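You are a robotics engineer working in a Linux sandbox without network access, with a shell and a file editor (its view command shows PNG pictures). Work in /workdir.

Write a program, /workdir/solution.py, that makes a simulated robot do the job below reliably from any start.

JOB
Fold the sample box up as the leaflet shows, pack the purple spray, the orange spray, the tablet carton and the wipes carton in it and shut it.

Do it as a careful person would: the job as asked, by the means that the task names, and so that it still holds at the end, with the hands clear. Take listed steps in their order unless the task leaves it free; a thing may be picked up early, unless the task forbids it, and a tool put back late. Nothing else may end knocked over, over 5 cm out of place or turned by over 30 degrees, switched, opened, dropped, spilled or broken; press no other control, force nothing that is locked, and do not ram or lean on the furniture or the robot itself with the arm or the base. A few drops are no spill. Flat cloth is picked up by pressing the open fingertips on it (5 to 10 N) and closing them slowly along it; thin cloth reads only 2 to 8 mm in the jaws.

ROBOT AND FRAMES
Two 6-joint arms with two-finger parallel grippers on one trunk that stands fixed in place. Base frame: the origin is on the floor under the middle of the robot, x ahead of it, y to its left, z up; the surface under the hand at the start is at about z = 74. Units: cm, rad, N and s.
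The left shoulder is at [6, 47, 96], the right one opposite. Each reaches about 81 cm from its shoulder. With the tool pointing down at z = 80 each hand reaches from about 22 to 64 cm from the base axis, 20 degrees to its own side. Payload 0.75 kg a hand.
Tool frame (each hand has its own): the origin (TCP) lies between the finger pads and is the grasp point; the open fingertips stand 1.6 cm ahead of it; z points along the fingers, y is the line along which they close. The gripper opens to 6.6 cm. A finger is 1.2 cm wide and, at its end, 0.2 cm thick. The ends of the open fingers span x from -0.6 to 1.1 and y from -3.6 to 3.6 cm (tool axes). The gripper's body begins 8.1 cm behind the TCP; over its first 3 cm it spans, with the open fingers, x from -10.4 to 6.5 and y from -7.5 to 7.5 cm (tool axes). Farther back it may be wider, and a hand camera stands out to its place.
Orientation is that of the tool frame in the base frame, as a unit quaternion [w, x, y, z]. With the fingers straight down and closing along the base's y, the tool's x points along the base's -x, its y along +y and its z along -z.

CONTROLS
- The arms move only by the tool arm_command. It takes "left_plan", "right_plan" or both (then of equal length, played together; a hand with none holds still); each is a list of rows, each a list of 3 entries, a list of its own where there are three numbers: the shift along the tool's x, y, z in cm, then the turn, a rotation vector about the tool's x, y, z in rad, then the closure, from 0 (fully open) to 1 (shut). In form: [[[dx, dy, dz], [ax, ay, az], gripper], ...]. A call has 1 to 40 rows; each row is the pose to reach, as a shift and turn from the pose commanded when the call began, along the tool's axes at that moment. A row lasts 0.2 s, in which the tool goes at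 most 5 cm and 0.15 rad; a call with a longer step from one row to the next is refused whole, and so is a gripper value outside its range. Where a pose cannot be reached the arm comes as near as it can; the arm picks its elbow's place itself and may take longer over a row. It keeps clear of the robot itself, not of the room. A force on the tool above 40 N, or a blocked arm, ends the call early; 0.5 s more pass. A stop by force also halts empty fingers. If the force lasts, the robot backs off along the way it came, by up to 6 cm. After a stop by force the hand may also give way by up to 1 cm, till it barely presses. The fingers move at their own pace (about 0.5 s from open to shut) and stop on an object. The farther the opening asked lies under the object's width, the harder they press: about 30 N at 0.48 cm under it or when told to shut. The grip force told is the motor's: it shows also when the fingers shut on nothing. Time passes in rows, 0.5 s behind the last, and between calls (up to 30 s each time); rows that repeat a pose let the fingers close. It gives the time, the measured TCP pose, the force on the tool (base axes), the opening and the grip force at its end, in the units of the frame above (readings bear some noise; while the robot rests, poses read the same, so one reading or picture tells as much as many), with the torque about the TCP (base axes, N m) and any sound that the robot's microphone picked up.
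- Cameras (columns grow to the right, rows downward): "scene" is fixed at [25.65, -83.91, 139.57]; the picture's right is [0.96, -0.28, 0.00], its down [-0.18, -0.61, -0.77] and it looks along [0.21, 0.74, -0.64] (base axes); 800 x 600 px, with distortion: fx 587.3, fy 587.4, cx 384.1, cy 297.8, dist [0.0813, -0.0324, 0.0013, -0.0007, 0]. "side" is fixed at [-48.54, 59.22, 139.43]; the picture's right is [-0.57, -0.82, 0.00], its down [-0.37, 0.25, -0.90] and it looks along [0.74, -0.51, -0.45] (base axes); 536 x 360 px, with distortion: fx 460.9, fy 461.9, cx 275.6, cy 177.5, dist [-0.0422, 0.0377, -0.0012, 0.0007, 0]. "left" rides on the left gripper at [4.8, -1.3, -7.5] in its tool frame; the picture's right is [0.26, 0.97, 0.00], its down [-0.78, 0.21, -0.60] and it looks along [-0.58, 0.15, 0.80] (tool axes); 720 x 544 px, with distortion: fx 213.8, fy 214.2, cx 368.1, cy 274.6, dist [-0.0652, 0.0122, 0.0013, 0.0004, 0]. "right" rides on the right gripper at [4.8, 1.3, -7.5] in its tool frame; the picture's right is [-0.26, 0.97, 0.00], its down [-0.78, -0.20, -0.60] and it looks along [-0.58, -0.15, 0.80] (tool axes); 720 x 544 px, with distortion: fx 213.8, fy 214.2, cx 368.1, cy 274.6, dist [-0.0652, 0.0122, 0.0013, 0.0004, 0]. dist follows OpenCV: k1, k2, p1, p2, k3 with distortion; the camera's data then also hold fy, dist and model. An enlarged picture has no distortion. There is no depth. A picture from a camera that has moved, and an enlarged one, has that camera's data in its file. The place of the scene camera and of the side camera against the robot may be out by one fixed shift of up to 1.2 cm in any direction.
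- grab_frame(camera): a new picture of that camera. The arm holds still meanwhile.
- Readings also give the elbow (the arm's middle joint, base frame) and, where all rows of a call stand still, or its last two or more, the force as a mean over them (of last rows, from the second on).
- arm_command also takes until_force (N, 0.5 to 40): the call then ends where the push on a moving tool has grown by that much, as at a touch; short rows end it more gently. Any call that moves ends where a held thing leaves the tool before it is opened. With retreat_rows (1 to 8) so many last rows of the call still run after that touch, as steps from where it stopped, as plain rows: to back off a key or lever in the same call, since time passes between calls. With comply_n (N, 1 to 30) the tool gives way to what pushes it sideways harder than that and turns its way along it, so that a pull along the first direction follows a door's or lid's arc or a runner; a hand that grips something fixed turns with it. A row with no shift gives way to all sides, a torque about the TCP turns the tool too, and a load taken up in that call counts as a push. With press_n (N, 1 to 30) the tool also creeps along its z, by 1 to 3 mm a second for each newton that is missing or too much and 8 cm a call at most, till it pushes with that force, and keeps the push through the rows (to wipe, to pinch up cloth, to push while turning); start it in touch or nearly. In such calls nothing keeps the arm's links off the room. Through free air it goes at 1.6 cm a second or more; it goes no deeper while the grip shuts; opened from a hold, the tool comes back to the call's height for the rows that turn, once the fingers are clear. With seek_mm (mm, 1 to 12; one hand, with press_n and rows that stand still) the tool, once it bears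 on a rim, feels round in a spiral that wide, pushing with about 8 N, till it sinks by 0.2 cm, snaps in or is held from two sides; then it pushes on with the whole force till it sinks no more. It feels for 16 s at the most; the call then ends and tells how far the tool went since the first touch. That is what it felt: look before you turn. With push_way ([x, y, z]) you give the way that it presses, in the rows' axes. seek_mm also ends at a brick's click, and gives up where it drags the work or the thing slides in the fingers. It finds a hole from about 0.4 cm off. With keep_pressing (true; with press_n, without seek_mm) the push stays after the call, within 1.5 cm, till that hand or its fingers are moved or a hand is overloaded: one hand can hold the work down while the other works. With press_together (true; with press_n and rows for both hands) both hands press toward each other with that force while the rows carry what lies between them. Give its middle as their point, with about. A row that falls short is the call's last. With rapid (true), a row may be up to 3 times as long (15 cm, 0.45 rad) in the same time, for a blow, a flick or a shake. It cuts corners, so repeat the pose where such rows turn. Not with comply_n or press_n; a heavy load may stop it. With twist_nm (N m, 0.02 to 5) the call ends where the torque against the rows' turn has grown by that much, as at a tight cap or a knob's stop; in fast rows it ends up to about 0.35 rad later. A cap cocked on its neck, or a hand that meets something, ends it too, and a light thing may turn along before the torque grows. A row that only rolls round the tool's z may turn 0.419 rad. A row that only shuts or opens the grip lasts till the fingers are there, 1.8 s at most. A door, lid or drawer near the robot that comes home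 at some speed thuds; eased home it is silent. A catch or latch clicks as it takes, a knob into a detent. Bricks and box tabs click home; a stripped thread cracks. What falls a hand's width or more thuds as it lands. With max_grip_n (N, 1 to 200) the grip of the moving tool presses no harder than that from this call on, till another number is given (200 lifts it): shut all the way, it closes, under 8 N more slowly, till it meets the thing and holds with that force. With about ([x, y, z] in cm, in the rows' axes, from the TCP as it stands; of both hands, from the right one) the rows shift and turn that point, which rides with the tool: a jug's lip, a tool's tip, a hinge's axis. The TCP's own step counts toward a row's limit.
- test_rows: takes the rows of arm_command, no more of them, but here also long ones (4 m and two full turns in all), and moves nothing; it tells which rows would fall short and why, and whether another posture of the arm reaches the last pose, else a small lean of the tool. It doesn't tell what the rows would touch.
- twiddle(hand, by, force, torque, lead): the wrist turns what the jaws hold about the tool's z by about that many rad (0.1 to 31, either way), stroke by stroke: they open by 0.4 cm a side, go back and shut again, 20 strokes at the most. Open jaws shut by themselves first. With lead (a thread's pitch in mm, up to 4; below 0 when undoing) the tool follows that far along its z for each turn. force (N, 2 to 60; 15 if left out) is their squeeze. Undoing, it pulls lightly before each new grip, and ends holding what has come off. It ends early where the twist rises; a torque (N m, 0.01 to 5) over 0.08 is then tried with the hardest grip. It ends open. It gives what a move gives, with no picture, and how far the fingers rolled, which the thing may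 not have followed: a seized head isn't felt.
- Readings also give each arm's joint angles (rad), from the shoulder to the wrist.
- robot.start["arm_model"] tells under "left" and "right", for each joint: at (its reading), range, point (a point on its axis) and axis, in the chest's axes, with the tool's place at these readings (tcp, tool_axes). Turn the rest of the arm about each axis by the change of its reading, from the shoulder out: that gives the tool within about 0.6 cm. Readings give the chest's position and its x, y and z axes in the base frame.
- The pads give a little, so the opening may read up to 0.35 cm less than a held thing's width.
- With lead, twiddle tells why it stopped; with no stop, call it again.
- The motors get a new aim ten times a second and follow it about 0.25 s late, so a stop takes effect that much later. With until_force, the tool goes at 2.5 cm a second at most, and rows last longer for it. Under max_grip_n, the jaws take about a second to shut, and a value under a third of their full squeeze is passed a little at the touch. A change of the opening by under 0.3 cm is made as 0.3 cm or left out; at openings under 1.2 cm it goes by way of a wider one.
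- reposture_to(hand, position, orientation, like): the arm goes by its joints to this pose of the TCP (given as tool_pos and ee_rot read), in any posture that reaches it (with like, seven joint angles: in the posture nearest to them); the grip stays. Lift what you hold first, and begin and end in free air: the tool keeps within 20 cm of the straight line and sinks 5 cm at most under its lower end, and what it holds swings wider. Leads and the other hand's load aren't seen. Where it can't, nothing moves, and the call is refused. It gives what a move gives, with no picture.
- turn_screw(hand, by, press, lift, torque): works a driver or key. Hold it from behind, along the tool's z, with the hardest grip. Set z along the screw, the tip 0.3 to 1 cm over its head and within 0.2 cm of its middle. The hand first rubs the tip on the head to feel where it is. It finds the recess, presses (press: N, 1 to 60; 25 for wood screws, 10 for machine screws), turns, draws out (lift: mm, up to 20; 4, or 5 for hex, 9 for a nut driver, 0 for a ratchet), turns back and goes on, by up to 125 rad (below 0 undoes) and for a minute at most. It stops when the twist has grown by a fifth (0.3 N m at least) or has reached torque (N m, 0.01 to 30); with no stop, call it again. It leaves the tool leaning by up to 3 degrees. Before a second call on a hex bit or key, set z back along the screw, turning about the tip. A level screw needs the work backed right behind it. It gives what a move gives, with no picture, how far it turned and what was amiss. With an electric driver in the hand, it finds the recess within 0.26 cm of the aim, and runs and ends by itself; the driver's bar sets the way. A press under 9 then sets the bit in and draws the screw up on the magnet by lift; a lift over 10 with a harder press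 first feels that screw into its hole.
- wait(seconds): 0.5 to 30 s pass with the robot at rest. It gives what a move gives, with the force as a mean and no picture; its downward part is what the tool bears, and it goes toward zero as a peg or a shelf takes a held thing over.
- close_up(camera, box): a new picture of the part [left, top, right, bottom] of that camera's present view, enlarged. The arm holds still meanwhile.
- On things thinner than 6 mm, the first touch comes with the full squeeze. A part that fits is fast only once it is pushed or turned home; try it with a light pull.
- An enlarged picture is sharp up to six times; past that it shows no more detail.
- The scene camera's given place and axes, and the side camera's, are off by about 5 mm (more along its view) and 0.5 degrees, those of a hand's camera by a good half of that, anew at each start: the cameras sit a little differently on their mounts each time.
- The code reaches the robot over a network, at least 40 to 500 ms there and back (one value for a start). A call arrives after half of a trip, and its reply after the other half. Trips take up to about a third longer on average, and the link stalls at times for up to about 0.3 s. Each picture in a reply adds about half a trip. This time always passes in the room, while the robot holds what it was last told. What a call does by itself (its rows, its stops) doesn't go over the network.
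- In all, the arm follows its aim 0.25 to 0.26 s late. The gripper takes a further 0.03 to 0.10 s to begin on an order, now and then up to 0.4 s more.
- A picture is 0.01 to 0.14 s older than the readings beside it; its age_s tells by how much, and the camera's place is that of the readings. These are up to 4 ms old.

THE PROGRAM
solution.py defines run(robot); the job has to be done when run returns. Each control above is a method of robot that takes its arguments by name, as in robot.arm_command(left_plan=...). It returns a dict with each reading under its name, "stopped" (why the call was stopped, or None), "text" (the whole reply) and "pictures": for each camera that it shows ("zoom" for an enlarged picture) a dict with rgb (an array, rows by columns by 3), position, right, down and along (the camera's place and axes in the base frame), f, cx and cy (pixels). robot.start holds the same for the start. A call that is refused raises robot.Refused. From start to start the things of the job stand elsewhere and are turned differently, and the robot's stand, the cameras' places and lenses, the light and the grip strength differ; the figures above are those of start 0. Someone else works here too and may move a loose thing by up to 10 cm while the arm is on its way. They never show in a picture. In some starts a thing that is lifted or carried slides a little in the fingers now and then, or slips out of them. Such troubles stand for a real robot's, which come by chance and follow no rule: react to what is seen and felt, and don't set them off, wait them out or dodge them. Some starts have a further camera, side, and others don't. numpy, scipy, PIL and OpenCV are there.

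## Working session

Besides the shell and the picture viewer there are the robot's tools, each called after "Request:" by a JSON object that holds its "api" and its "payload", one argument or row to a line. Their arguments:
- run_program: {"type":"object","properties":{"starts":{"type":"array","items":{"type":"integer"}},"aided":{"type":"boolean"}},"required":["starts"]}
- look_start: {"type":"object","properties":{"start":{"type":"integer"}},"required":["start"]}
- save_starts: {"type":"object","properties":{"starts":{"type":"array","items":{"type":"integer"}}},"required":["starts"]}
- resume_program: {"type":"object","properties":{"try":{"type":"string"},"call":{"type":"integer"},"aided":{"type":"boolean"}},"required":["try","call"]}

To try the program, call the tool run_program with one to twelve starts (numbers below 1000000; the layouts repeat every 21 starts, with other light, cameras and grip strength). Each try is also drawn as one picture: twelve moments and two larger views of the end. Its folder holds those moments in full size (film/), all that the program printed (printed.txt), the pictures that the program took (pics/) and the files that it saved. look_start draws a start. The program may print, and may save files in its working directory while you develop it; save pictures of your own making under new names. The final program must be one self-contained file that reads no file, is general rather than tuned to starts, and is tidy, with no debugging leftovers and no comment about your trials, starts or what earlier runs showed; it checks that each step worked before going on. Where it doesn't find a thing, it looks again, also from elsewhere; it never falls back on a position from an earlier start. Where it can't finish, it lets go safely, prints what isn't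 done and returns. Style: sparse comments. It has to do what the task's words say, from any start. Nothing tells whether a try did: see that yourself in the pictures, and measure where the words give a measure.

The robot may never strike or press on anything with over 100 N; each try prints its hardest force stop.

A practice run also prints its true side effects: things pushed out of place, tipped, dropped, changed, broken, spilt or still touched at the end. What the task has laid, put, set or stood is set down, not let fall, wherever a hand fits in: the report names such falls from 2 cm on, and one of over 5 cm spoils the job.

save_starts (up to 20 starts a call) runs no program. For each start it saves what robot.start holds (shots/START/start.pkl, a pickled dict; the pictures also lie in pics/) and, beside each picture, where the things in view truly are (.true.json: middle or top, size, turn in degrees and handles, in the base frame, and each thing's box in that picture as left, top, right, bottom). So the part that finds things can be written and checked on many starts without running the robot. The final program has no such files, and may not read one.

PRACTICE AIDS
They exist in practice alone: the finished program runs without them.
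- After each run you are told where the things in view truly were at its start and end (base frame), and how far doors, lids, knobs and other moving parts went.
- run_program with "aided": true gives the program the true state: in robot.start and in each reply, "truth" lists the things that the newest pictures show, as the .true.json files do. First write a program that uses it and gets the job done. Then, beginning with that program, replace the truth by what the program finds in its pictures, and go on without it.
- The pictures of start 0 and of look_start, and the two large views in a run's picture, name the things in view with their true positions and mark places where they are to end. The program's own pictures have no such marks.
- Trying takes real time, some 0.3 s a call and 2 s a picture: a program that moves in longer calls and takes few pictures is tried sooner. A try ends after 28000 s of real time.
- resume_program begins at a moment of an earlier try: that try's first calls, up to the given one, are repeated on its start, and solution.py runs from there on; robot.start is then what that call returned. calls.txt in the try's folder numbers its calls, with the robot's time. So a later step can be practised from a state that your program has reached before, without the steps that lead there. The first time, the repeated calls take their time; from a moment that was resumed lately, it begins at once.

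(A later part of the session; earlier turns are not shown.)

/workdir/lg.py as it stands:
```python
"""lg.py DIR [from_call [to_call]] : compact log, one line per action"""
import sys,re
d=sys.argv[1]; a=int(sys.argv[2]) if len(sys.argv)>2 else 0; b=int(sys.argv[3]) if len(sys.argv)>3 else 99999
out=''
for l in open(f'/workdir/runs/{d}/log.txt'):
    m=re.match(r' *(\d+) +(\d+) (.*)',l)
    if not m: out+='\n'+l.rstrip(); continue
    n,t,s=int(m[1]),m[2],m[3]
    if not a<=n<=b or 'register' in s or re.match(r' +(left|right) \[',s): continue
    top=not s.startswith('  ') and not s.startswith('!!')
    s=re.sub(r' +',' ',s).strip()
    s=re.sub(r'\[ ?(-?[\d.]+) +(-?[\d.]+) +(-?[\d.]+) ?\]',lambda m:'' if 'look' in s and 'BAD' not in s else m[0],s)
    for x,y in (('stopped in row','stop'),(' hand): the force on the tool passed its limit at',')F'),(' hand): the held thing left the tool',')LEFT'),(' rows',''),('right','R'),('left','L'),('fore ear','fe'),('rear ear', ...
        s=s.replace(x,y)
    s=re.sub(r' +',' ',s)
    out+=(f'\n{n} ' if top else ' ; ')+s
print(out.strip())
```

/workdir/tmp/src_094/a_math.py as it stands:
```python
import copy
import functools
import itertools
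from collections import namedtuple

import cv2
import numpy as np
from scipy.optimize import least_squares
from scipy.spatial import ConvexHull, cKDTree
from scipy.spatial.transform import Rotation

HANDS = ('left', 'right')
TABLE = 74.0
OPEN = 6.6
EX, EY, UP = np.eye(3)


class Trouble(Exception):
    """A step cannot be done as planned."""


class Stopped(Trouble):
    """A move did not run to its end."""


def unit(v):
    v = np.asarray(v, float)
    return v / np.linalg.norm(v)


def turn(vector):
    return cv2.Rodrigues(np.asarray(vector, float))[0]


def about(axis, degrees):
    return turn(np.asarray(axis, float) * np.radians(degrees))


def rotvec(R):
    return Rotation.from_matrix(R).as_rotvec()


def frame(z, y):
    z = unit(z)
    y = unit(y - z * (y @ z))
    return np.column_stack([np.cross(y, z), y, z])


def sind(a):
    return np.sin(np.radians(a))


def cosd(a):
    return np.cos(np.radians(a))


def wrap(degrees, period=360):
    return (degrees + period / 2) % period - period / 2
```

```bash
cd /workdir && ls && wc -l src/*.py && python3 lg.py 099_start36 | tail -70
```

```text
b.sh
build.sh
exp
lg.py
lib.sh
mkres.py
mock.py
mocks.sh
peak.sh
pics
runs
shots
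solution.py
src
start0
tmp
tools_montage.py
    61 src/a_math.py
   229 src/b_arm.py
   165 src/c_box.py
   205 src/d_view.py
   121 src/e_goods.py
   247 src/f_plan.py
   310 src/g_moves.py
   312 src/h_eyes.py
   166 src/i_work.py
   281 src/j_fold.py
   215 src/k_pack.py
    25 src/l_job.py
  2337 total
0 home (36.1,-4.5,-28) (35.9,-3.9,-28)
114 surveyed (36.4,-4.1,-28) -28.27 edge 20.0 fixed ['scene'] n [13,13] misfit 1.30 (35.9,-3.9,-28)
124 S R s+ (3,0,-1) p43 k29 dip -3.0 ; m0.00 [-0.08 -0.08] ; op 5.48(6.07) 8N (35.7,-3.8,-29) s+38 ; lk2 (35.1,-3.5,-29) s+15
148 S R s+ (3,0,-1) p62 k28 dip -3.0 ; m-0.07 [-0.09 -0.14] ; op 5.02(5.08) 4N (35.1,-3.5,-29) s+64 ; lk2 (35.1,-3.5,-29) s+30
172 S R s+ (3,0,-1) p83 k28 dip -3.0 ; m-0.06 [-0.21 -0.01] ; op 3.86(4.45) 0N (35.1,-3.5,-29) s+92 ; lk3 (34.1,-3.1,-28) s+47
197 S R s+ (3,12,-1) p149 k31 dip -3.0 ; m-0.07 [ 0.1 -0.26] ; resent 14 ; op 1.02(1.22) 9N (34.1,-3.0,-28) s+137 ; lk3 (33.7,-2.6,-28) s+77 fe+-1 re+-1
225 S R s+ (3,12,-1) p165 k31 dip -3.0 ; m-0.08 [-0.07 -0.14] ; op 1.22(1.09) 19N (33.9,-2.6,-28) s+162 ; lk2 (33.8,-2.4,-28) s+89 fe+-39 re+-39 ; lk2 (37.9,-7.9,-36) s+89
256 drag R to (38.4,-8.5,-36) (37.9,-7.9,-36) s+89 s-0
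263 S R s- (0,0,1) p43 k34 dip -3.0 ; m0.04 [-0.01 -0.07] ; op 4.42(6.08) 0N (38.3,-8.3,-36) s-0 ; lk2 (38.4,-8.4,-36) s-0
287 S R s- (0,-12,1) p46 k33 dip -3.7 ; m0.08 [-0.1 -0.12] ; op 4.39(6.02) 0N (39.1,-8.9,-36) s-0 ; lk2 (39.6,-9.4,-36) s-0
310 S R s- (-5.5,12,1) p42 k34 dip -2.3 ; m-0.12 [-0.17 -0.1 ] ; op 5.71(6.00) 6N (40.0,-9.6,-36) s-41 ; lk2 (40.3,-10.0,-36) s-16
333 S R s- (3,-24,1) p63 k34 dip -2.3 ; m-0.06 [-0.08 -0.08] ; op 4.55(5.07) 6N (40.3,-10.0,-36) s-60 ; lk2 (40.5,-10.2,-37) s-29
356 S R s- (3,-24,1) p78 k33 dip -2.3 ; m-0.06 [-0.11 -0.05] ; !! stop 17 (R)F 40 N,of 22 ; lk2 (41.4,-10.8,-38) s-22
382 S R s- (-5.5,-12,1) p72 k33 dip -3.0 ; m-0.06 [-0.04 -0.04] ; op 4.36(4.84) 4N (41.6,-10.7,-38) s-72 ; lk2 (41.6,-10.8,-38) s-35
405 S R s- (-5.5,12,1) p85 k34 dip -3.0 ; m-0.10 [ 0.02 -0.17] ; op 3.66(4.36) 2N (41.6,-10.7,-38) s-93 ; lk2 (42.6,-11.5,-38) s-48
429 S R s- (-5.5,-12,1) p149 k32 dip -3.0 ; m-0.08 [-0.08 -0.21] ; op 1.25(1.22) 16N (42.8,-11.4,-38) s-143 ; lk2 (42.9,-11.5,-37) s-75 fe--3 re--3
454 S R s- (-5.5,-12,1) p165 k31 dip -3.0 ; m-0.02 [-0.27 -0.13] ; op 1.25(1.09) 23N (42.9,-11.5,-37) s-162 ; lk2 (43.1,-11.5,-37) s-86 fe--38 re--38
477 S R s- (-5.5,-12,1) p163 k31 dip -3.0 ; m-0.05 [-0.25 -0.12] ; op 1.25(1.18) 20N (43.3,-11.4,-37) s-162 ; lk2 (43.2,-11.5,-37) s-91 fe--41 re--41 ; lk2 (35.2,-5.1,0) s+88
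510 drag R to (35.7,-5.7,0) (35.2,-5.1,0) s+88 s-91 ; lk2 (35.2,-5.1,0) fe+-39
524 sweep L fe+ cost 0.42 h15 [ 0. 24.] (35.2,-5.1,0) s+88 fe+-39 ; m-0.09 [-0.02 -0.12] ; bent (35.3,-5.0,0) s+82 fe+172 ; lk2 (35.2,-5.1,0) s+82 fe+90 ; lk2 (39.1,-5.1,-23) s+88
562 drag R to (39.6,-5.5,-24) (39.1,-5.1,-23) s+88 s-91 ; lk2 (39.1,-5.1,-23) fe--41
576 sweep L fe- cost 0.28 h15 [ 0. 34.] (39.1,-5.1,-23) s-91 fe--41 ; m-0.04 [-0.05 -0.22] ; bent (39.1,-5.1,-23) s-82 fe-168 ; lk2 (39.1,-5.1,-23) s-82 fe-88 ; lk2 (39.1,-5.1,-23) re+-39
613 sweep R re+ cost 0.78 h0 [12. 34.] (39.1,-5.1,-23) s+88 re+-39 ; mL-0.15 [-0.03 0.14] ; bent (39.3,-5.2,-23) s+80 re+158 ; lk2 (39.2,-5.2,-23) s+74 re+84 ; lk2 (39.2,-5.2,-23) re+84
647 sweep R re+ cost 0.42 h15 [12. 24.] (39.2,-5.2,-23) s+74 re+84 ; mL-0.06 [0.14 0.05] ; bent (39.2,-5.2,-23) s+67 re+172 ; lk2 (39.1,-5.1,-23) s+71 re+95 ; lk2 (39.1,-4.8,12) s-90
685 drag R to (39.6,-5.2,12) (39.1,-4.8,12) s+71 s-90 ; lk2 (39.1,-4.8,12) re--41
702 sweep R re- cost 0.44 h30 [ 0. 34.] (39.1,-4.8,12) s-90 re--41 ; mL-0.15 [0.26 0.1 ] ; bent (39.1,-4.8,12) s-76 re-169 ; lk2 (39.0,-4.7,12) s-76 re-89
734 straighten R s+ ; lk2 (38.9,-4.6,11) s+90 fe+90 re+95
751 straighten R s- ; lk2 (38.6,-4.7,11) s-92 fe-88 re-89
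776 prise L + 8.0 0 ; down (38.3,-4.8,11) f4 rim2 i1 s+89 s-92 ; up (38.3,-4.8,11) f58 rim8 i7 s+89 s-92 fe+90 fe-89 ; lk3 (38.3,-4.8,11) f26 rim1 i1 s+89 s-92 ; lk2 (32.5,-4.5,11) s+88
821 drag R to (32.8,-5.0,10) (32.5,-4.5,11) s+88 s-91
834 roll L 12 ; m-0.05 [0.19 0.09] ; op 0.23 0N (32.6,-4.5,11) f61 rim8 i7 ; op 4.72 0N (32.6,-4.5,11) f91 rim13 i10 ; op 6.07 0N (32.6,-4.5,11) f91 rim43 i12 ; op 4.75 1N (32.6,-4.5,11) f89 rim97 i11 ; op 4.09 1N (32.6,-4.5,11) f89 rim97 i51 ; op 2.71 2N (32.6,-4.5,11) f89 rim97 i61 ; op 1.72 23N (32.5,-4.4,11) f90 rim79 i87 ; pinch op 0.89 30N (32.5,-4.5,11) f90 rim69 i111 ; seat op 0.92 clicks 2 (32.5,-4.5,11) f90 rim80 i101
883 S R w+ (0,-12,-1) p56 k26 dip -3.0 ; m0.08 [-0.05 -0.3 ] ; op 4.92(5.72) 7N (31.5,-4.6,10) w+44 ; lk2 (31.0,-4.6,9) w+19
906 S R w+ (0,-12,-1) p77 k29 dip -3.0 ; m-0.06 [-0.02 0.01] ; op 4.29(4.52) 4N (31.0,-4.6,9) w+80 ; lk2 (30.4,-4.5,7) w+39
929 S R w+ (0,-12,-1) p156 k26 dip -3.0 ; m-0.10 [-0.23 -0.14] ; op 0.82(1.05) 4N (30.5,-4.5,7) w+161 ; lk2 (30.4,-4.5,7) w+86
964 drag L to (35.0,1.5,6) (34.5,1.9,7) s+90 s-91
975 S R w- (2,0,-1) p56 k33 dip -3.0 ; m0.02 [-0.13 -0.32] ; op 4.72(5.73) 0N (35.0,2.4,8) w-19 ; lk2 (35.5,2.6,8) w-19
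999 S R w- (0,0,-1) p76 k34 dip -3.0 ; m-0.08 [0.24 0.16] ; op 4.32(4.53) 4N (35.5,2.7,8) w-80 ; lk2 (35.9,2.9,10) w-39
1022 S R w- (-2,-12,-1) p151 k34 dip -3.0 ; m-0.15 [0.25 0.17] ; op 0.92(1.16) 1N (35.8,2.9,10) w-156 ; lk2 (36.0,2.8,10) w-82
1047 S R w- (-2,-12,-1) p160 k33 dip -3.0 ; m-0.12 [0.26 0.17] ; op 0.79(1.13) 10N (35.8,2.8,10) w-163 ; lk2 (36.2,2.7,10) w-91
1080 drag L to (32.5,-3.6,36) (32.3,-3.2,36) s+90 s-91
1090 S R flap (0,0,-1) p54 k33 dip -3.0 ; m-0.01 [-0.14 -0.33] ; op 5.08(5.63) 6N (32.1,-2.8,36) flap48 ; lk3 {'flap': -5} (31.6,-2.0,36) flap21 ; lk1 {'flap': -4} (31.6,-2.0,36)
1114 S R flap (3,12,-1) p79 k33 dip -3.0 ; m-0.07 [-0.01 -0.11] ; op 3.89(4.45) 2N (31.6,-2.0,36) flap88 ; lk3 (30.8,-0.5,35) flap42
1138 S R flap (3,0,-1) p113 k32 dip -3.0 ; m-0.06 [-0.19 -0.02] ; op 2.48(2.78) 1N (30.8,-0.5,35) flap120 ; lk2 (30.8,-0.4,35) flap63
1170 lift R ('-',1,78,24) ; mL-0.09 [-0.05 0.28] ; top op 0.23 (30.8,-0.6,35) back-0 lid1 re+94 re-89 w+86 w-90 ; lk10 (30.7,-0.4,36) back26 lid-1 ; check purple spray False [10. 18.87 0.3 ] 121 err 0.4,0.1,2 true 28.2,20.5,76.1,154 tilt 90
1238 drag L to (33.2,2.4,24) (32.6,2.6,25) s+90 s-91
1246 pick L purple spray (Grip(spin0,lean0,along0,width3.1),0) err 0.4,-0.3,-0 true 28.2,20.5,76.1,154 tilt 90 ; between True err 0.3,-0.1,-1 true 28.2,20.5,76.1,154 tilt 90 ; mL0.23 [-0.01 0.05] ; gripped 2.94 15.7N [-0.22 0.25] err 0.1,-0.3,-1 true 28.5,20.5,76.2,155 tilt 90 ; lk2 {'fe-': -4} (32.6,2.6,25)
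1267 put [ 0.12 -5.83 0.3 ] -0 cost 0.2 op 2.94 err 1.0,-0.4,-1 true 34.6,-2.6,82.8,25 tilt 90 ; down -0.18 off [0.16 0.1 ] [0.17 0.04] op 2.94 err 0.9,-0.3,-1 true 34.7,-2.7,75.8,25 tilt 90 ; check purple spray True [-0.08 -5.54 0.3 ] -1 err 0.6,-0.2,-1 true 34.7,-2.6,75.8,25 tilt 90 ; check orange spray False [12.08 19.22 0.3 ] -64 err 5.0,-1.6,166 true 31.1,26.4,76.1,155 tilt 90
1288 pick L orange spray (Grip(spin0,lean0,along0,width3.1),0) err 0.5,-0.1,-2 true 31.1,26.4,76.1,155 tilt 90
1294 pick L orange spray (Grip(spin180,lean0,along0,width3.1),0) err 0.7,-0.3,-0 true 31.1,26.4,76.1,155 tilt 90 ; between True err 0.9,-0.3,-2 true 31.1,26.4,76.1,155 tilt 90 ; mL0.22 [-0.27 0.14] ; gripped 2.94 15.3N [-0.39 0.38] err 0.7,-0.5,-2 true 31.1,26.6,76.2,156 tilt 90 ; lk2 {'fe+': -5,'fe-': -5} (32.7,2.5,25)
1313 put [ 1.59 -1.53 0.3 ] -180 cost 8.4 op 2.94 err 0.4,-0.2,-0 true 34.8,1.6,82.9,205 tilt 91 ; down -0.12 off [-0.16 0.23] [-0.11 -0.06] op 2.94 err 0.6,-0.1,-0 true 34.6,1.5,75.8,205 tilt 90 ; check orange spray True [ 1.16 -1.42 0.3 ] 179 err 0.3,-0.4,-1 true 34.5,1.7,75.8,205 tilt 90 ; check tablet carton False [20.61 17.6 0.3 ] 50 err 0.6,-0.2,0 true 44.0,26.9,75.1,-106 tilt 0
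1336 pick L tablet carton (Grip(spin0,lean0,along0,width4.0),0) err 0.8,-0.5,-0 true 44.0,26.9,75.1,-106 tilt 0 ; between True err 1.1,1.3,-0 true 42.9,20.9,75.1,-107 tilt 0 ; !! the tablet carton is not between the fingers ; lk3 {'fe+': -6,'fe-': -6} (32.6,2.5,25) ; check tablet carton False [17.16 12.24 0.3 ] 47 err 0.7,-0.3,-1 true 42.9,20.9,75.1,-107 tilt 0
1360 pick L tablet carton (Grip(spin180,lean0,along0,width4.0),0) err 0.7,-0.3,0 true 42.9,20.9,75.1,-107 tilt 0 ; between True err 0.8,-0.2,0 true 42.9,20.9,75.1,-107 tilt 0 ; mL-0.37 [-0.17 0.21] ; gripped 3.89 7.8N [-0.19 0.19] err 0.9,-0.4,-0 true 42.7,21.0,75.1,-106 tilt 0 ; lk2 {'fe+': -5,'fe-': -6} (32.6,2.5,25)
1379 put [-3.66 3.68 0.3 ] 90 cost 0.0 op 3.89 err 0.3,0.1,-0 true 28.0,3.8,82.2,-65 tilt 1 ; down -0.04 off [-0.08 0.02] [-0.07 -0.27] op 3.89 err -0.2,1.4,-0 true 28.5,2.5,75.4,-65 tilt 0 ; check tablet carton True [-3.73 1.81 0.3 ] -91 err 0.5,-0.3,-2 true 28.5,2.5,75.4,-65 tilt 0 ; check wipes carton False [27.44 5.23 0.3 ] -58 err 0.4,-0.7,-1 true 55.6,18.9,75.0,148 tilt 0
1400 pick L wipes carton (Grip(spin0,lean-12,along0,width4.5),0) err 0.5,-0.4,-1 true 55.6,18.9,75.0,148 tilt 0 ; between True err 0.5,-0.3,-0 true 55.6,18.9,75.0,148 tilt 0 ; mL-0.47 [ 0.02 -0.21] ; gripped 4.42 7.1N [ 0.16 -0.46] err 0.6,-0.1,0 true 55.5,18.6,75.1,147 tilt 0 ; lk2 {'fe+': -5,'fe-': -6} (32.6,2.5,25)
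1419 put [3.73 3.29 0.3 ] -90 cost 0.0 op 4.42 err 0.6,-0.3,-0 true 34.5,7.0,81.3,115 tilt 1 ; down 0.39 off [0.06 0. ] [ 0.1 -0.39] op 4.42 err -0.2,0.8,-0 true 35.3,5.9,75.3,115 tilt 0 ; check wipes carton True [3.96 1.97 0.3 ] 92 err 0.6,-0.3,1 true 35.3,5.9,75.3,115 tilt 0 ; check purple spray False [-0.02 -6.56 0.3 ] 3 err 0.9,-0.6,3 true 34.9,-3.2,75.9,25 tilt 90
1443 pick R purple spray (Grip(spin0,lean0,along0,width3.1),0) err 0.7,-0.2,-0 true 34.9,-3.2,75.9,25 tilt 90 ; between True err 0.8,-0.2,-0 true 34.9,-3.2,75.9,25 tilt 90 ; m-0.07 [-0.1 -0.13] ; gripped 2.9 16.5N [-0.28 -0.32] err 0.6,-0.0,1 true 35.0,-3.4,75.9,24 tilt 90 ; lk2 {'i': -4,'back': 15,'fe+': -5,'fe-': -6,'w+': -6} (32.8,2.2,25)
1462 put [ 1.42 -5.53 0.3 ] -1 cost 0.5 op 2.9 err 0.2,-0.2,-0 true 36.7,-2.2,83.0,25 tilt 90 ; down 0.09 off [-0.17 -0.25] [ 0.03 -0.24] op 2.9 err 0.4,0.1,-0 true 36.5,-2.5,75.8,25 tilt 90 ; check purple spray True [ 1.57 -5.82 0.3 ] 2 err 0.7,-0.3,0 true 36.5,-2.3,75.8,27 tilt 90 ; check orange spray True [ 1.74 -1.81 0.3 ] 174 err 0.3,-0.4,-2 true 35.3,1.5,75.8,202 tilt 90 ; check tablet carton True [-3.63 2.53 0.3 ] 87 err 0.5,-0.2,-2 true 28.4,3.0,75.4,-66 tilt 0 ; check wipes carton True [4.1 3.32 0.3 ] 86 err 0.5,0.5,-2 true 35.1,6.3,75.3,113 tilt 0 ; lk1 {'i': -4,'fe+': -4,'fe-': -6,'w+': -6} (32.8,2.2,25)
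1491 push 0 -45 12 -46 (32.8,2.2,25) back7 lid-2 flap63 re+94 re-89 w+86 w-90 ; mL-0.03 [ 0.07 -0.19] ; !! stop 4 (R)F 40 N,of 4 ; lk10 {'rim': -7,'fe+': -7,'fe-': -6} (32.8,2.3,25) back5 lid-3 flap58 ; lk3 {'rim': -6,'fe+': -8,'fe-': -5} (32.8,2.3,25)
1550 push 12 -45 12 -46 (32.8,2.3,25) back5 lid-3 flap58 re+94 re-89 w+86 w-90 ; mL-0.06 [-0.1 -0.37] ; ajar (32.8,2.3,25) back5 lid-3 flap32 w+86 w-90 ; caught (32.6,2.5,24) back6 lid-3 flap32 ; tuck [-0. 0. -0.08] (32.6,2.5,24) back6 lid-3 flap32 ; tuck [-0. 0. -0.12] (32.6,2.5,24) back6 lid-3 flap32 ; rolled (32.6,2.5,24) back6 lid-3 flap32 ; pressed -0.03 (32.6,2.5,24) back6 lid-3 flap32 w+86 w-90 ; lk10 LOST (32.6,2.5,24) lid-3 ; !! the box cannot be made out ; lk10 LOST (32.6,2.5,24) lid-3 ; !! the box cannot be made out; not done: shutting it
```

```bash
cd /workdir && cat src/a_math.py src/b_arm.py src/c_box.py
```

```text
import copy
import functools
import itertools
import re
from collections import namedtuple

import cv2
import numpy as np
from scipy.optimize import least_squares
from scipy.spatial import ConvexHull, cKDTree
from scipy.spatial.transform import Rotation

HANDS = ('left', 'right')
TABLE = 74.0
OPEN = 6.6
EX, EY, UP = np.eye(3)


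class Trouble(Exception):
    """A step cannot be done as planned."""


class Stopped(Trouble):
    """A move did not run to its end."""


def unit(v):
    v = np.asarray(v, float)
    return v / np.linalg.norm(v)


def turn(vector):
    return cv2.Rodrigues(np.asarray(vector, float))[0]


def about(axis, degrees):
    return turn(np.asarray(axis, float) * np.radians(degrees))


def rotvec(R):
    return Rotation.from_matrix(R).as_rotvec()


def frame(z, y):
    z = unit(z)
    y = unit(y - z * (y @ z))
    return np.column_stack([np.cross(y, z), y, z])


def sind(a):
    return np.sin(np.radians(a))


def cosd(a):
    return np.cos(np.radians(a))


def wrap(degrees, period=360):
    return (degrees + period / 2) % period - period / 2


# ---------------------------------------------------------------- arms

Pose = namedtuple('Pose', 'p R w push', defaults=(OPEN, (0, 0, 0)))
PRESSED = 7.5
TIP_Z, TIP_X, TIP_HALF, TIP_THICK, FACE_LEAN = 1.6, 0.25, 0.58, 0.2, 0.1


def tip_pose(point, R, w, side=0, push=(0, 0, 0)):
    """Pose that puts the lowest corner of a fingertip (side -1 or 1; 0: between them) at point."""
    x = TIP_X - TIP_HALF * np.clip(R[2, 0] / 0.05, -1, 1)
    return Pose(point - R @ [x, side * (w / 2 + TIP_THICK), TIP_Z], R, w, push)


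def blend(a, b, f):
    return Pose(a.p + (b.p - a.p) * f, a.R @ turn(rotvec(a.R.T @ b.R) * f), a.w + (b.w - a.w) * f,
                np.add(a.push, np.subtract(b.push, a.push) * f))


def angle_between(a, b):
    return np.arccos(np.clip((np.vdot(a.R, b.R) - 1) / 2, -1, 1))


def between(start, way, step, swing):
    """The poses of way with as many put between that no step is longer than step and swing."""
    rows = []
    for goal in way:
        n = max(np.linalg.norm(goal.p - start.p) / step, angle_between(start, goal) / swing,
                np.linalg.norm(np.subtract(goal.push, start.push)) / 5, abs(goal.w - start.w) / 1.5, 1)
        n = int(np.ceil(n - 1e-6))
        rows += [blend(start, goal, (i + 1) / n) for i in range(n)]
        start = goal
    return rows


class Arm:
    """Kinematics of one arm, its calibration, and what its soft joints have to be told."""
    UPPER, CRANK, FORE, HAND = np.hypot(30, 6), np.arctan2(6, 30), 30.0, 20.0
    LOW = np.array([-3.054, -1.815, 0.035, -3.054, -1.832, -3.054])
    HIGH = np.array([3.054, 1.221, 3.106, 3.054, 2.199, 3.054])
    PLAY = np.array([3.5, 22, 10.5, 3.8, 6.3, 5.0]) / 1000
    STIFF = np.array([200, 200, 420, 100, 150, 20])
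    FELT = np.array([0.3, 2.8, 2.1])

    def __init__(self, hand):
        self.hand = hand
        self.side = 1 if hand == 'left' else -1
        self.base = np.array([6.0, 47.0 * self.side, 96.0])
        self.sign = np.array([-self.side, 1, 1, -self.side, 1, -self.side])
        self.calibrate(np.zeros(12))
        self.q = self.goal = self.want = self.told = None
        self.trail = []
        self.lag = np.zeros(6)

    def calibrate(self, errors):
        """errors: joint offsets (rad), shift (cm) and tilt (rad) of the arm's foot."""
        self.offsets, self.shift, self.tilt = errors[:6], errors[6:9], turn(errors[9:12])

    def chain(self, q):
        a = q * self.sign
        R1 = turn(UP * a[0])
        elbow = self.base + R1 @ [np.sin(a[1] + self.CRANK), 0, np.cos(a[1] + self.CRANK)] * self.UPPER
        R3 = R1 @ turn(EY * (a[1] + a[2]))
        wrist = elbow + R3[:, 2] * self.FORE
        R4 = R3 @ turn(UP * a[3])
        R = R4 @ turn(EY * a[4]) @ turn(UP * a[5])
        axes = np.array([UP, R1[:, 1], R1[:, 1], R3[:, 2], R4[:, 1], R[:, 2]]) * self.sign[:, None]
        return wrist + R[:, 2] * self.HAND, R, axes, np.array([self.base, self.base, elbow, wrist, wrist, wrist])

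    def place(self, q):
        """Where the tool truly is at these joint readings."""
        p, R = self.chain(q + self.offsets)[:2]
        return self.base + self.shift + self.tilt @ (p - self.base), self.tilt @ R

    def solve(self, p, R):
        """Joint readings that truly put the tool there (nan out of reach); takes stacks of poses."""
        R = self.tilt.T @ R
        x, y, z = np.moveaxis((p - self.shift - self.base) @ self.tilt - R[..., 2] * self.HAND, -1, 0)
        c = (x * x + y * y + z * z - self.UPPER ** 2 - self.FORE ** 2) / (2 * self.UPPER * self.FORE)
        bend, waist = np.arccos(np.where(np.abs(c) <= 1, c, np.nan)), np.arctan2(y, x)
        rise = np.arctan2(np.hypot(x, y), z) - np.arctan2(self.FORE * np.sin(bend), self.UPPER + self.FORE * c)
        cw, sw, cf, sf = np.cos(waist), np.sin(waist), np.cos(rise + bend), np.sin(rise + bend)
        forearm = np.stack([cw * cf, sw * cf, -sf, -sw, cw, 0 * cw, cw * sf, sw * sf, cf], -1)
        M = forearm.reshape(x.shape + (3, 3)) @ R
        q = [waist, rise - self.CRANK, bend + self.CRANK, np.arctan2(M[..., 1, 2], M[..., 0, 2]),
             np.arccos(np.clip(M[..., 2, 2], -1, 1)), np.arctan2(M[..., 2, 1], -M[..., 2, 0])]
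        return np.stack(q, -1) * self.sign - self.offsets

    def slack(self, q):
        """How far (rad) the joints are from their stops and from a straight wrist."""
        room = np.minimum(np.minimum(q - self.LOW, self.HIGH - q).min(-1), q[..., 4] - 0.3)
        return np.nan_to_num(room, nan=-1.0)

    def sag(self, q):
        _, R, axes, _ = self.chain(q)
        hand = axes @ np.cross(UP, R[:, 2])
        upper, fore = np.sin(q[1] + self.CRANK), np.sin(q[1] + q[2])
        return np.array([0, 21 * upper + 12.5 * fore, 5.5 * fore, 8 * hand[3], 5 * hand[4], 0]) / 1000

    def reading(self, q, ways, push):
        """The force that would be read, friction and all, while the joints move those ways; takes stacks."""
        waist, shoulder, elbow = np.moveaxis(100 * self.FELT * (self.sign * ways)[..., :3], -1, 0)
        heading, a, b = q[..., 0] * self.sign[0], q[..., 1] + self.CRANK, q[..., 1] + q[..., 2]
        r, z = self.UPPER * np.sin(a) + self.FORE * np.sin(b), self.UPPER * np.cos(a) + self.FORE * np.cos(b)
        size = self.FORE * self.UPPER * np.sin(a - b)
        out, round_ = (elbow * r - shoulder * self.FORE * np.sin(b)) / size, waist / r
        force = [out * np.cos(heading) - round_ * np.sin(heading), out * np.sin(heading) + round_ * np.cos(heading),
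                 (elbow * z - shoulder * self.FORE * np.cos(b)) / size]
        return np.linalg.norm(np.stack(force, -1) + push, axis=-1)

    def at_ease(self, q):
        """Whether the arm is far from its stops, and bent enough that its friction won't stop it; takes stacks."""
        return (self.slack(q) > 0.18) & (self.reading(q, np.array([1, 1, -1, 0, 0, 0]), 0) < 35)

    def aim(self, pose):
        """The pose to command next, allowing for sag, friction and the push that is wanted."""
        q = self.solve(pose.p, pose.R)
        if self.slack(q) < 0:
            raise Trouble(f'the {self.hand} arm cannot reach {np.round(pose.p)}')
        p, R, axes, points = self.chain(q)
        give = np.cross(axes, p + R[:, 2] * TIP_Z - points) @ pose.push / 100 / self.STIFF
        sag, play = self.sag(q), self.PLAY.copy()
        play[1] = 0.009 + 0.6 * max(sag[1], 0.012)
        moving = np.abs(q - self.goal) > 0.001
        if np.linalg.norm(pose.push) > PRESSED:
            # friction fades in a joint that stands still against something
            self.lag = np.clip((q - self.goal) / 0.002, -1, 1)
            moving[:] = True
        else:
            self.lag[moving] = np.sign(q - self.goal)[moving]
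        self.goal[moving] = q[moving]
        self.want = pose
        return Pose(*self.chain(self.goal + give - sag + play * self.lag)[:2], pose.w)


class Body:
    """Both arms and the calls that move them."""

    def __init__(self, robot):
        self.robot = robot
        self.arm = {h: Arm(h) for h in HANDS}
        self.clicks, self.load = 0, {}
        self.read(robot.start)

    def read(self, reply):
        self.reply = reply
        self.clicks += sum(line.count('click') for line in reply['text'].splitlines() if line.startswith('heard'))
        for h, arm in self.arm.items():
            arm.q = np.delete(reply[h + '_joint angles'], 2)

    def opening(self, hand):
        return self.reply[hand + '_opening']

    def squeeze(self, hand):
        return self.reply[hand + '_finger_force']

    def pose(self, hand):
        return Pose(*self.arm[hand].place(self.arm[hand].q), self.opening(hand))

    def command(self, hand, p, R):
        self.read(self.robot.reposture_to(hand=hand, position=p.tolist(), like=np.insert(self.arm[hand].q, 2, 0).tolist(),
                                          orientation=np.roll(Rotation.from_matrix(R).as_quat(), 1).tolist()))

    def rezero(self, hand):
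        """Command an absolute pose at the arm's present place, since rows count from the last command."""
        arm = self.arm[hand]
        q = np.clip(arm.q - arm.sag(arm.q), arm.LOW + 0.005, arm.HIGH - 0.005)
        p, R = arm.chain(q)[:2]
        try:
            self.command(hand, p, R)
        except self.robot.Refused:
            pass
        w = arm.want.w if arm.want else self.opening(hand)
        arm.told, arm.goal, arm.want = Pose(p, R, w), arm.q.copy(), self.pose(hand)._replace(w=w)
        arm.lag = np.clip((q + arm.sag(q) - arm.q) / arm.PLAY, -1, 1)

    def move(self, ways, step=2.0, swing=0.08, **options):
        """Take each hand through its list of poses; one with a load stays shut."""
        ways = {h: [pose._replace(w=0.0) for pose in way] if h in self.load else way for h, way in ways.items()}
        for h in ways:
            if self.arm[h].told is None:
                self.rezero(h)
        rows = {h: between(self.arm[h].want, way + way[-1:] * int(np.linalg.norm(way[-1].push) > PRESSED), step, swing)
                for h, way in ways.items()}
        count = max(map(len, rows.values()))
        try:
            aims = [{h: self.arm[h].told for h in ways}]
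            for i in range(count):
                last, aim = aims[-1], {h: self.arm[h].aim(rows[h][min(i, len(rows[h]) - 1)]) for h in ways}
                n = max(int(max(np.linalg.norm(aim[h].p - last[h].p) / 4.9, angle_between(aim[h], last[h]) / 0.147))
                        for h in ways) + 1
                aims += [{h: blend(last[h], aim[h], (k + 1) / n) for h in ways} for k in range(n)]
            for h in ways:
                self.arm[h].trail += rows[h]
            while len(aims) > 1:
                n = next((i for i, aim in enumerate(aims[1:41]) if max(angle_between(aim[h], aims[0][h]) for h in ways) > 2.6), 40)
                aims = aims[self.send({h: [aim[h] for aim in aims[1:n + 1]] for h in ways}, options):]
        except Trouble:
            for h in ways:
                self.arm[h].told = None
            raise

    def send(self, aims, options):
        """Play rows in one call; returns how many of them are done."""
        plans, done = {}, min(map(len, aims.values()))
        for h, rows in aims.items():
            told = self.arm[h].told
            plans[h + '_plan'] = [[((a.p - told.p) @ told.R).tolist(), rotvec(told.R.T @ a.R).tolist(),
                                   float(np.clip(1 - a.w / OPEN, 0, 1))] for a in rows]
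        try:
            verdict = self.robot.test_rows(**plans)
            if any('fall short' in key for key in verdict):
                raise Stopped('a move would fall short: ' + verdict['text'])
            self.read(self.robot.arm_command(**plans, **options))
            if why := self.reply['stopped']:
                # card that shifts between the fingers ends a call as if it were dropped
                shifted_in = re.search(r'row (\d+).*left the tool', why)
                if self.load or not shifted_in:
                    raise Stopped(why.split(' (the readings')[0].split(';')[0]
                                  + f', of {done}' #DEBUG
                                  )
                done = min(int(shifted_in[1]), done)
                note(f'   resent {done}') #DEBUG
                for h, rows in aims.items():
                    self.command(h, *rows[done - 1][:2])
        except self.robot.Refused as why:
            raise Stopped(f'a move was refused: {why}')
        for h, rows in aims.items():
            self.arm[h].told = rows[done - 1]
        return done
# ---------------------------------------------------------------- the box and the hand as shapes

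CARD = 0.3
Panel = namedtuple('Panel', 'parent hinge out outline')


def box_panels():
    """The blank, laid flat: +y is the front, -y the lid; '+' names the side at +x."""
    def whole(half):
        return half + [(-x, y) for x, y in half[::-1]]

    spec = {
        'floor': (None, (0, 0), (0, 0), whole([(9.65, -8.15), (9.65, 8.15)])),
        'front': ('floor', (0, 8.15), (0, 1), whole([(9.7, 8.15), (9.7, 12.95)])),
        'rim': ('front', (0, 12.95), (0, 1), whole([(9.35, 12.95), (9.3, 13.64)])),
        'inner': ('rim', (0, 13.64), (0, 1), whole([(9.3, 13.64), (9.0, 18.2), (6.9, 18.2), (6.8, 18.48),
                                                    (3.8, 18.48), (3.67, 18.2)])),
        'back': ('floor', (0, -8.15), (0, -1), whole([(9.7, -8.15), (9.7, -12.98)])),
        'lid': ('back', (0, -12.98), (0, -1), whole([(9.18, -12.98), (9.18, -28.3)])),
        'flap': ('lid', (0, -28.3), (0, -1), whole([(8.65, -28.3), (7.5, -32.25)])),
    }
    paired = {
        'side': ('floor', (9.65, 0), (1, 0), [(9.65, -7.83), (14.42, -7.83), (14.42, 7.83), (9.65, 7.83)]),
        'fore ear': ('side', (12, 7.83), (0, 1), [(9.9, 7.83), (14.2, 7.83), (14.2, 11.7), (13.2, 13.72), (9.9, 13.72)]),
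        'rear ear': ('side', (12, -7.83), (0, -1),
                     [(9.9, -7.83), (14.2, -7.83), (14.2, -11.45), (13.2, -13.4), (9.9, -13.4)]),
        'wing': ('lid', (9.18, -22), (1, 0), [(9.18, -13.0), (11.5, -15.3), (13.1, -18), (13.1, -26.1), (9.18, -27.6)]),
    }
    for name, (parent, hinge, out, outline) in paired.items():
        for mark, m in (('+', (1, 1)), ('-', (-1, 1))):
            spec[name + mark] = (parent + mark * (parent == 'side'), np.multiply(hinge, m), np.multiply(out, m),
                                 np.multiply(outline, m))
    panels = {}
    for name, (parent, hinge, out, outline) in spec.items():
        outline = np.array(outline, float)
        if cv2.contourArea(outline.astype('f4'), True) < 0:
            outline = outline[::-1]
        panels[name] = Panel(parent, np.array([*hinge, CARD / 2]), np.array([*out, 0.0]),
                             np.column_stack([outline, np.full(len(outline), CARD / 2)]))
    return panels


def panel_points(panel):
    corners = panel.outline
    points = [np.linspace(a, b, int(np.linalg.norm(b - a) / 0.5) + 1, endpoint=False)
              for a, b in zip(corners, np.roll(corners, -1, 0))]
    low, high = corners.min(0), corners.max(0)
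    inside = [(x, y, CARD / 2) for x in np.arange(low[0] + 1, high[0], 1.2) for y in np.arange(low[1] + 1, high[1], 1.2)
              if cv2.pointPolygonTest(corners[:, :2].astype('f4'), (x, y), False) > 0]
    return np.vstack(points + [np.reshape(inside, (-1, 3))])


PANELS = box_panels()
PANEL_POINTS = {name: panel_points(panel) for name, panel in PANELS.items()}
CREASES = [name for name in PANELS if name != 'floor']


@functools.lru_cache(256)
def panel_frames(angles):
    """For each panel (R, t) from the flat blank into the box's frame."""
    frames = {'floor': (np.eye(3), np.zeros(3))}
    for name, angle in zip(CREASES, angles):
        panel = PANELS[name]
        R, t = frames[panel.parent]
        fold = about(np.cross(panel.out, UP), angle)
        frames[name] = (R @ fold, R @ (panel.hinge - fold @ panel.hinge) + t)
    return frames


class Box:
    """Where the box stands and how far each crease is folded (degrees)."""

    def __init__(self, x, y, yaw, angles=None):
        self.x, self.y, self.yaw = x, y, yaw
        self.angles = dict(angles or dict.fromkeys(CREASES, 0.0))

    @property
    def origin(self):
        return np.array([self.x, self.y, TABLE])

    @property
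    def R(self):
        return about(UP, self.yaw)

    def world(self, points):
        return np.asarray(points) @ self.R.T + self.origin

    def local(self, points):
        return (np.asarray(points) - self.origin) @ self.R

    def poses(self, poses):
        R = self.R
        return [Pose(R @ a.p + self.origin, R @ a.R, a.w, R @ a.push) for a in poses]

    def local_pose(self, pose):
        return Pose(self.local(pose.p), self.R.T @ pose.R, pose.w, np.dot(pose.push, self.R))

    def folded(self, change):
        return Box(self.x, self.y, self.yaw, {**self.angles, **change})

    def stepped(self, step):
        """The box moved by step: x, y, yaw and then the folds."""
        angles = {name: self.angles[name] + more for name, more in zip(CREASES, step[3:])}
        return Box(self.x + step[0], self.y + step[1], self.yaw + step[2], {**self.angles, **angles})

    def frames(self):
        return panel_frames(tuple(self.angles[name] for name in CREASES))

    def at(self, name, flat):
        R, t = self.frames[name]
        return np.asarray(flat) @ R.T + t

    def points(self, names=PANELS):
        return np.vstack([self.at(name, PANEL_POINTS[name]) for name in names])

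    def top(self):
        return self.points()[:, 2].max()


def block(xs, ys, zs):
    return np.array(list(itertools.product(xs, ys, zs)), float)


FINGER = np.vstack([block((TIP_X - TIP_HALF, TIP_X + TIP_HALF), (0, TIP_THICK), (TIP_Z,)),
                    block((-2.6, 2.4), (0.55, 2.45), (-3.8,)), block((-2.95, 2.85), (0.7, 2.7), (-5.3,)),
                    block((-2.0, 2.0), (0.9, 2.8), (-7.8,))])
HOUSING = [block((-1.9, 1.9), (-7.6, 7.6), (-7.7, -10.3)), block((-3.4, 3.4), (-7.6, 7.6), (-9.8, -10.3)),
           block((1.8, 6.5), (-2.7, 2.7), (-7.3, -9.9)), block((-4.2, 3.2), (-3.6, 3.6), (-9.0, -23.0)),
           np.vstack([block((-10.2,), (-2.4, 2.4), (-9.8,)), block((-11.4,), (-2.4, 2.4), (-12.2,)),
                      block((-7.4, -4.0), (-2.4, 2.4), (-14.2,)), block((-4.0,), (-2.4, 2.4), (-11.5,))])]
FINGER_FACES = ConvexHull(FINGER).equations
HOUSING_FACES = [ConvexHull(part).equations for part in HOUSING]
HOUSING_POINTS = np.vstack(HOUSING)
HOUSING_CLOUD = np.unique([(a + b) / 2 for part in HOUSING for a in part for b in part], axis=0)


def finger_corners(w):
    one = FINGER + [0, w / 2, 0]
    return np.vstack([one, one * [1, -1, 1]])


def finger_gap(pose, points):
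    """About how far the nearest of the points is from the fingers (below 0: inside)."""
    local = (points - pose.p) @ pose.R
    local[:, 1] = np.abs(local[:, 1]) - pose.w / 2
    return (local @ FINGER_FACES[:, :3].T + FINGER_FACES[:, 3]).max(1).min(initial=99)


def housing_gap(pose, points):
    local = (points - pose.p) @ pose.R
    local = local[(local[:, 2] < -2) & (np.abs(local[:, :2]) < 16).all(1)]
    return min((local @ faces[:, :3].T + faces[:, 3]).max(1).min(initial=99) for faces in HOUSING_FACES)


def hands_gap(a, b):
    """About how far two hands are from each other."""
    gaps = []
    for one, other in ((a, b), (b, a)):
        points = np.vstack([finger_corners(one.w), HOUSING_CLOUD]) @ one.R.T + one.p
        gaps += [housing_gap(other, points), finger_gap(other, points)]
    return min(gaps)
```

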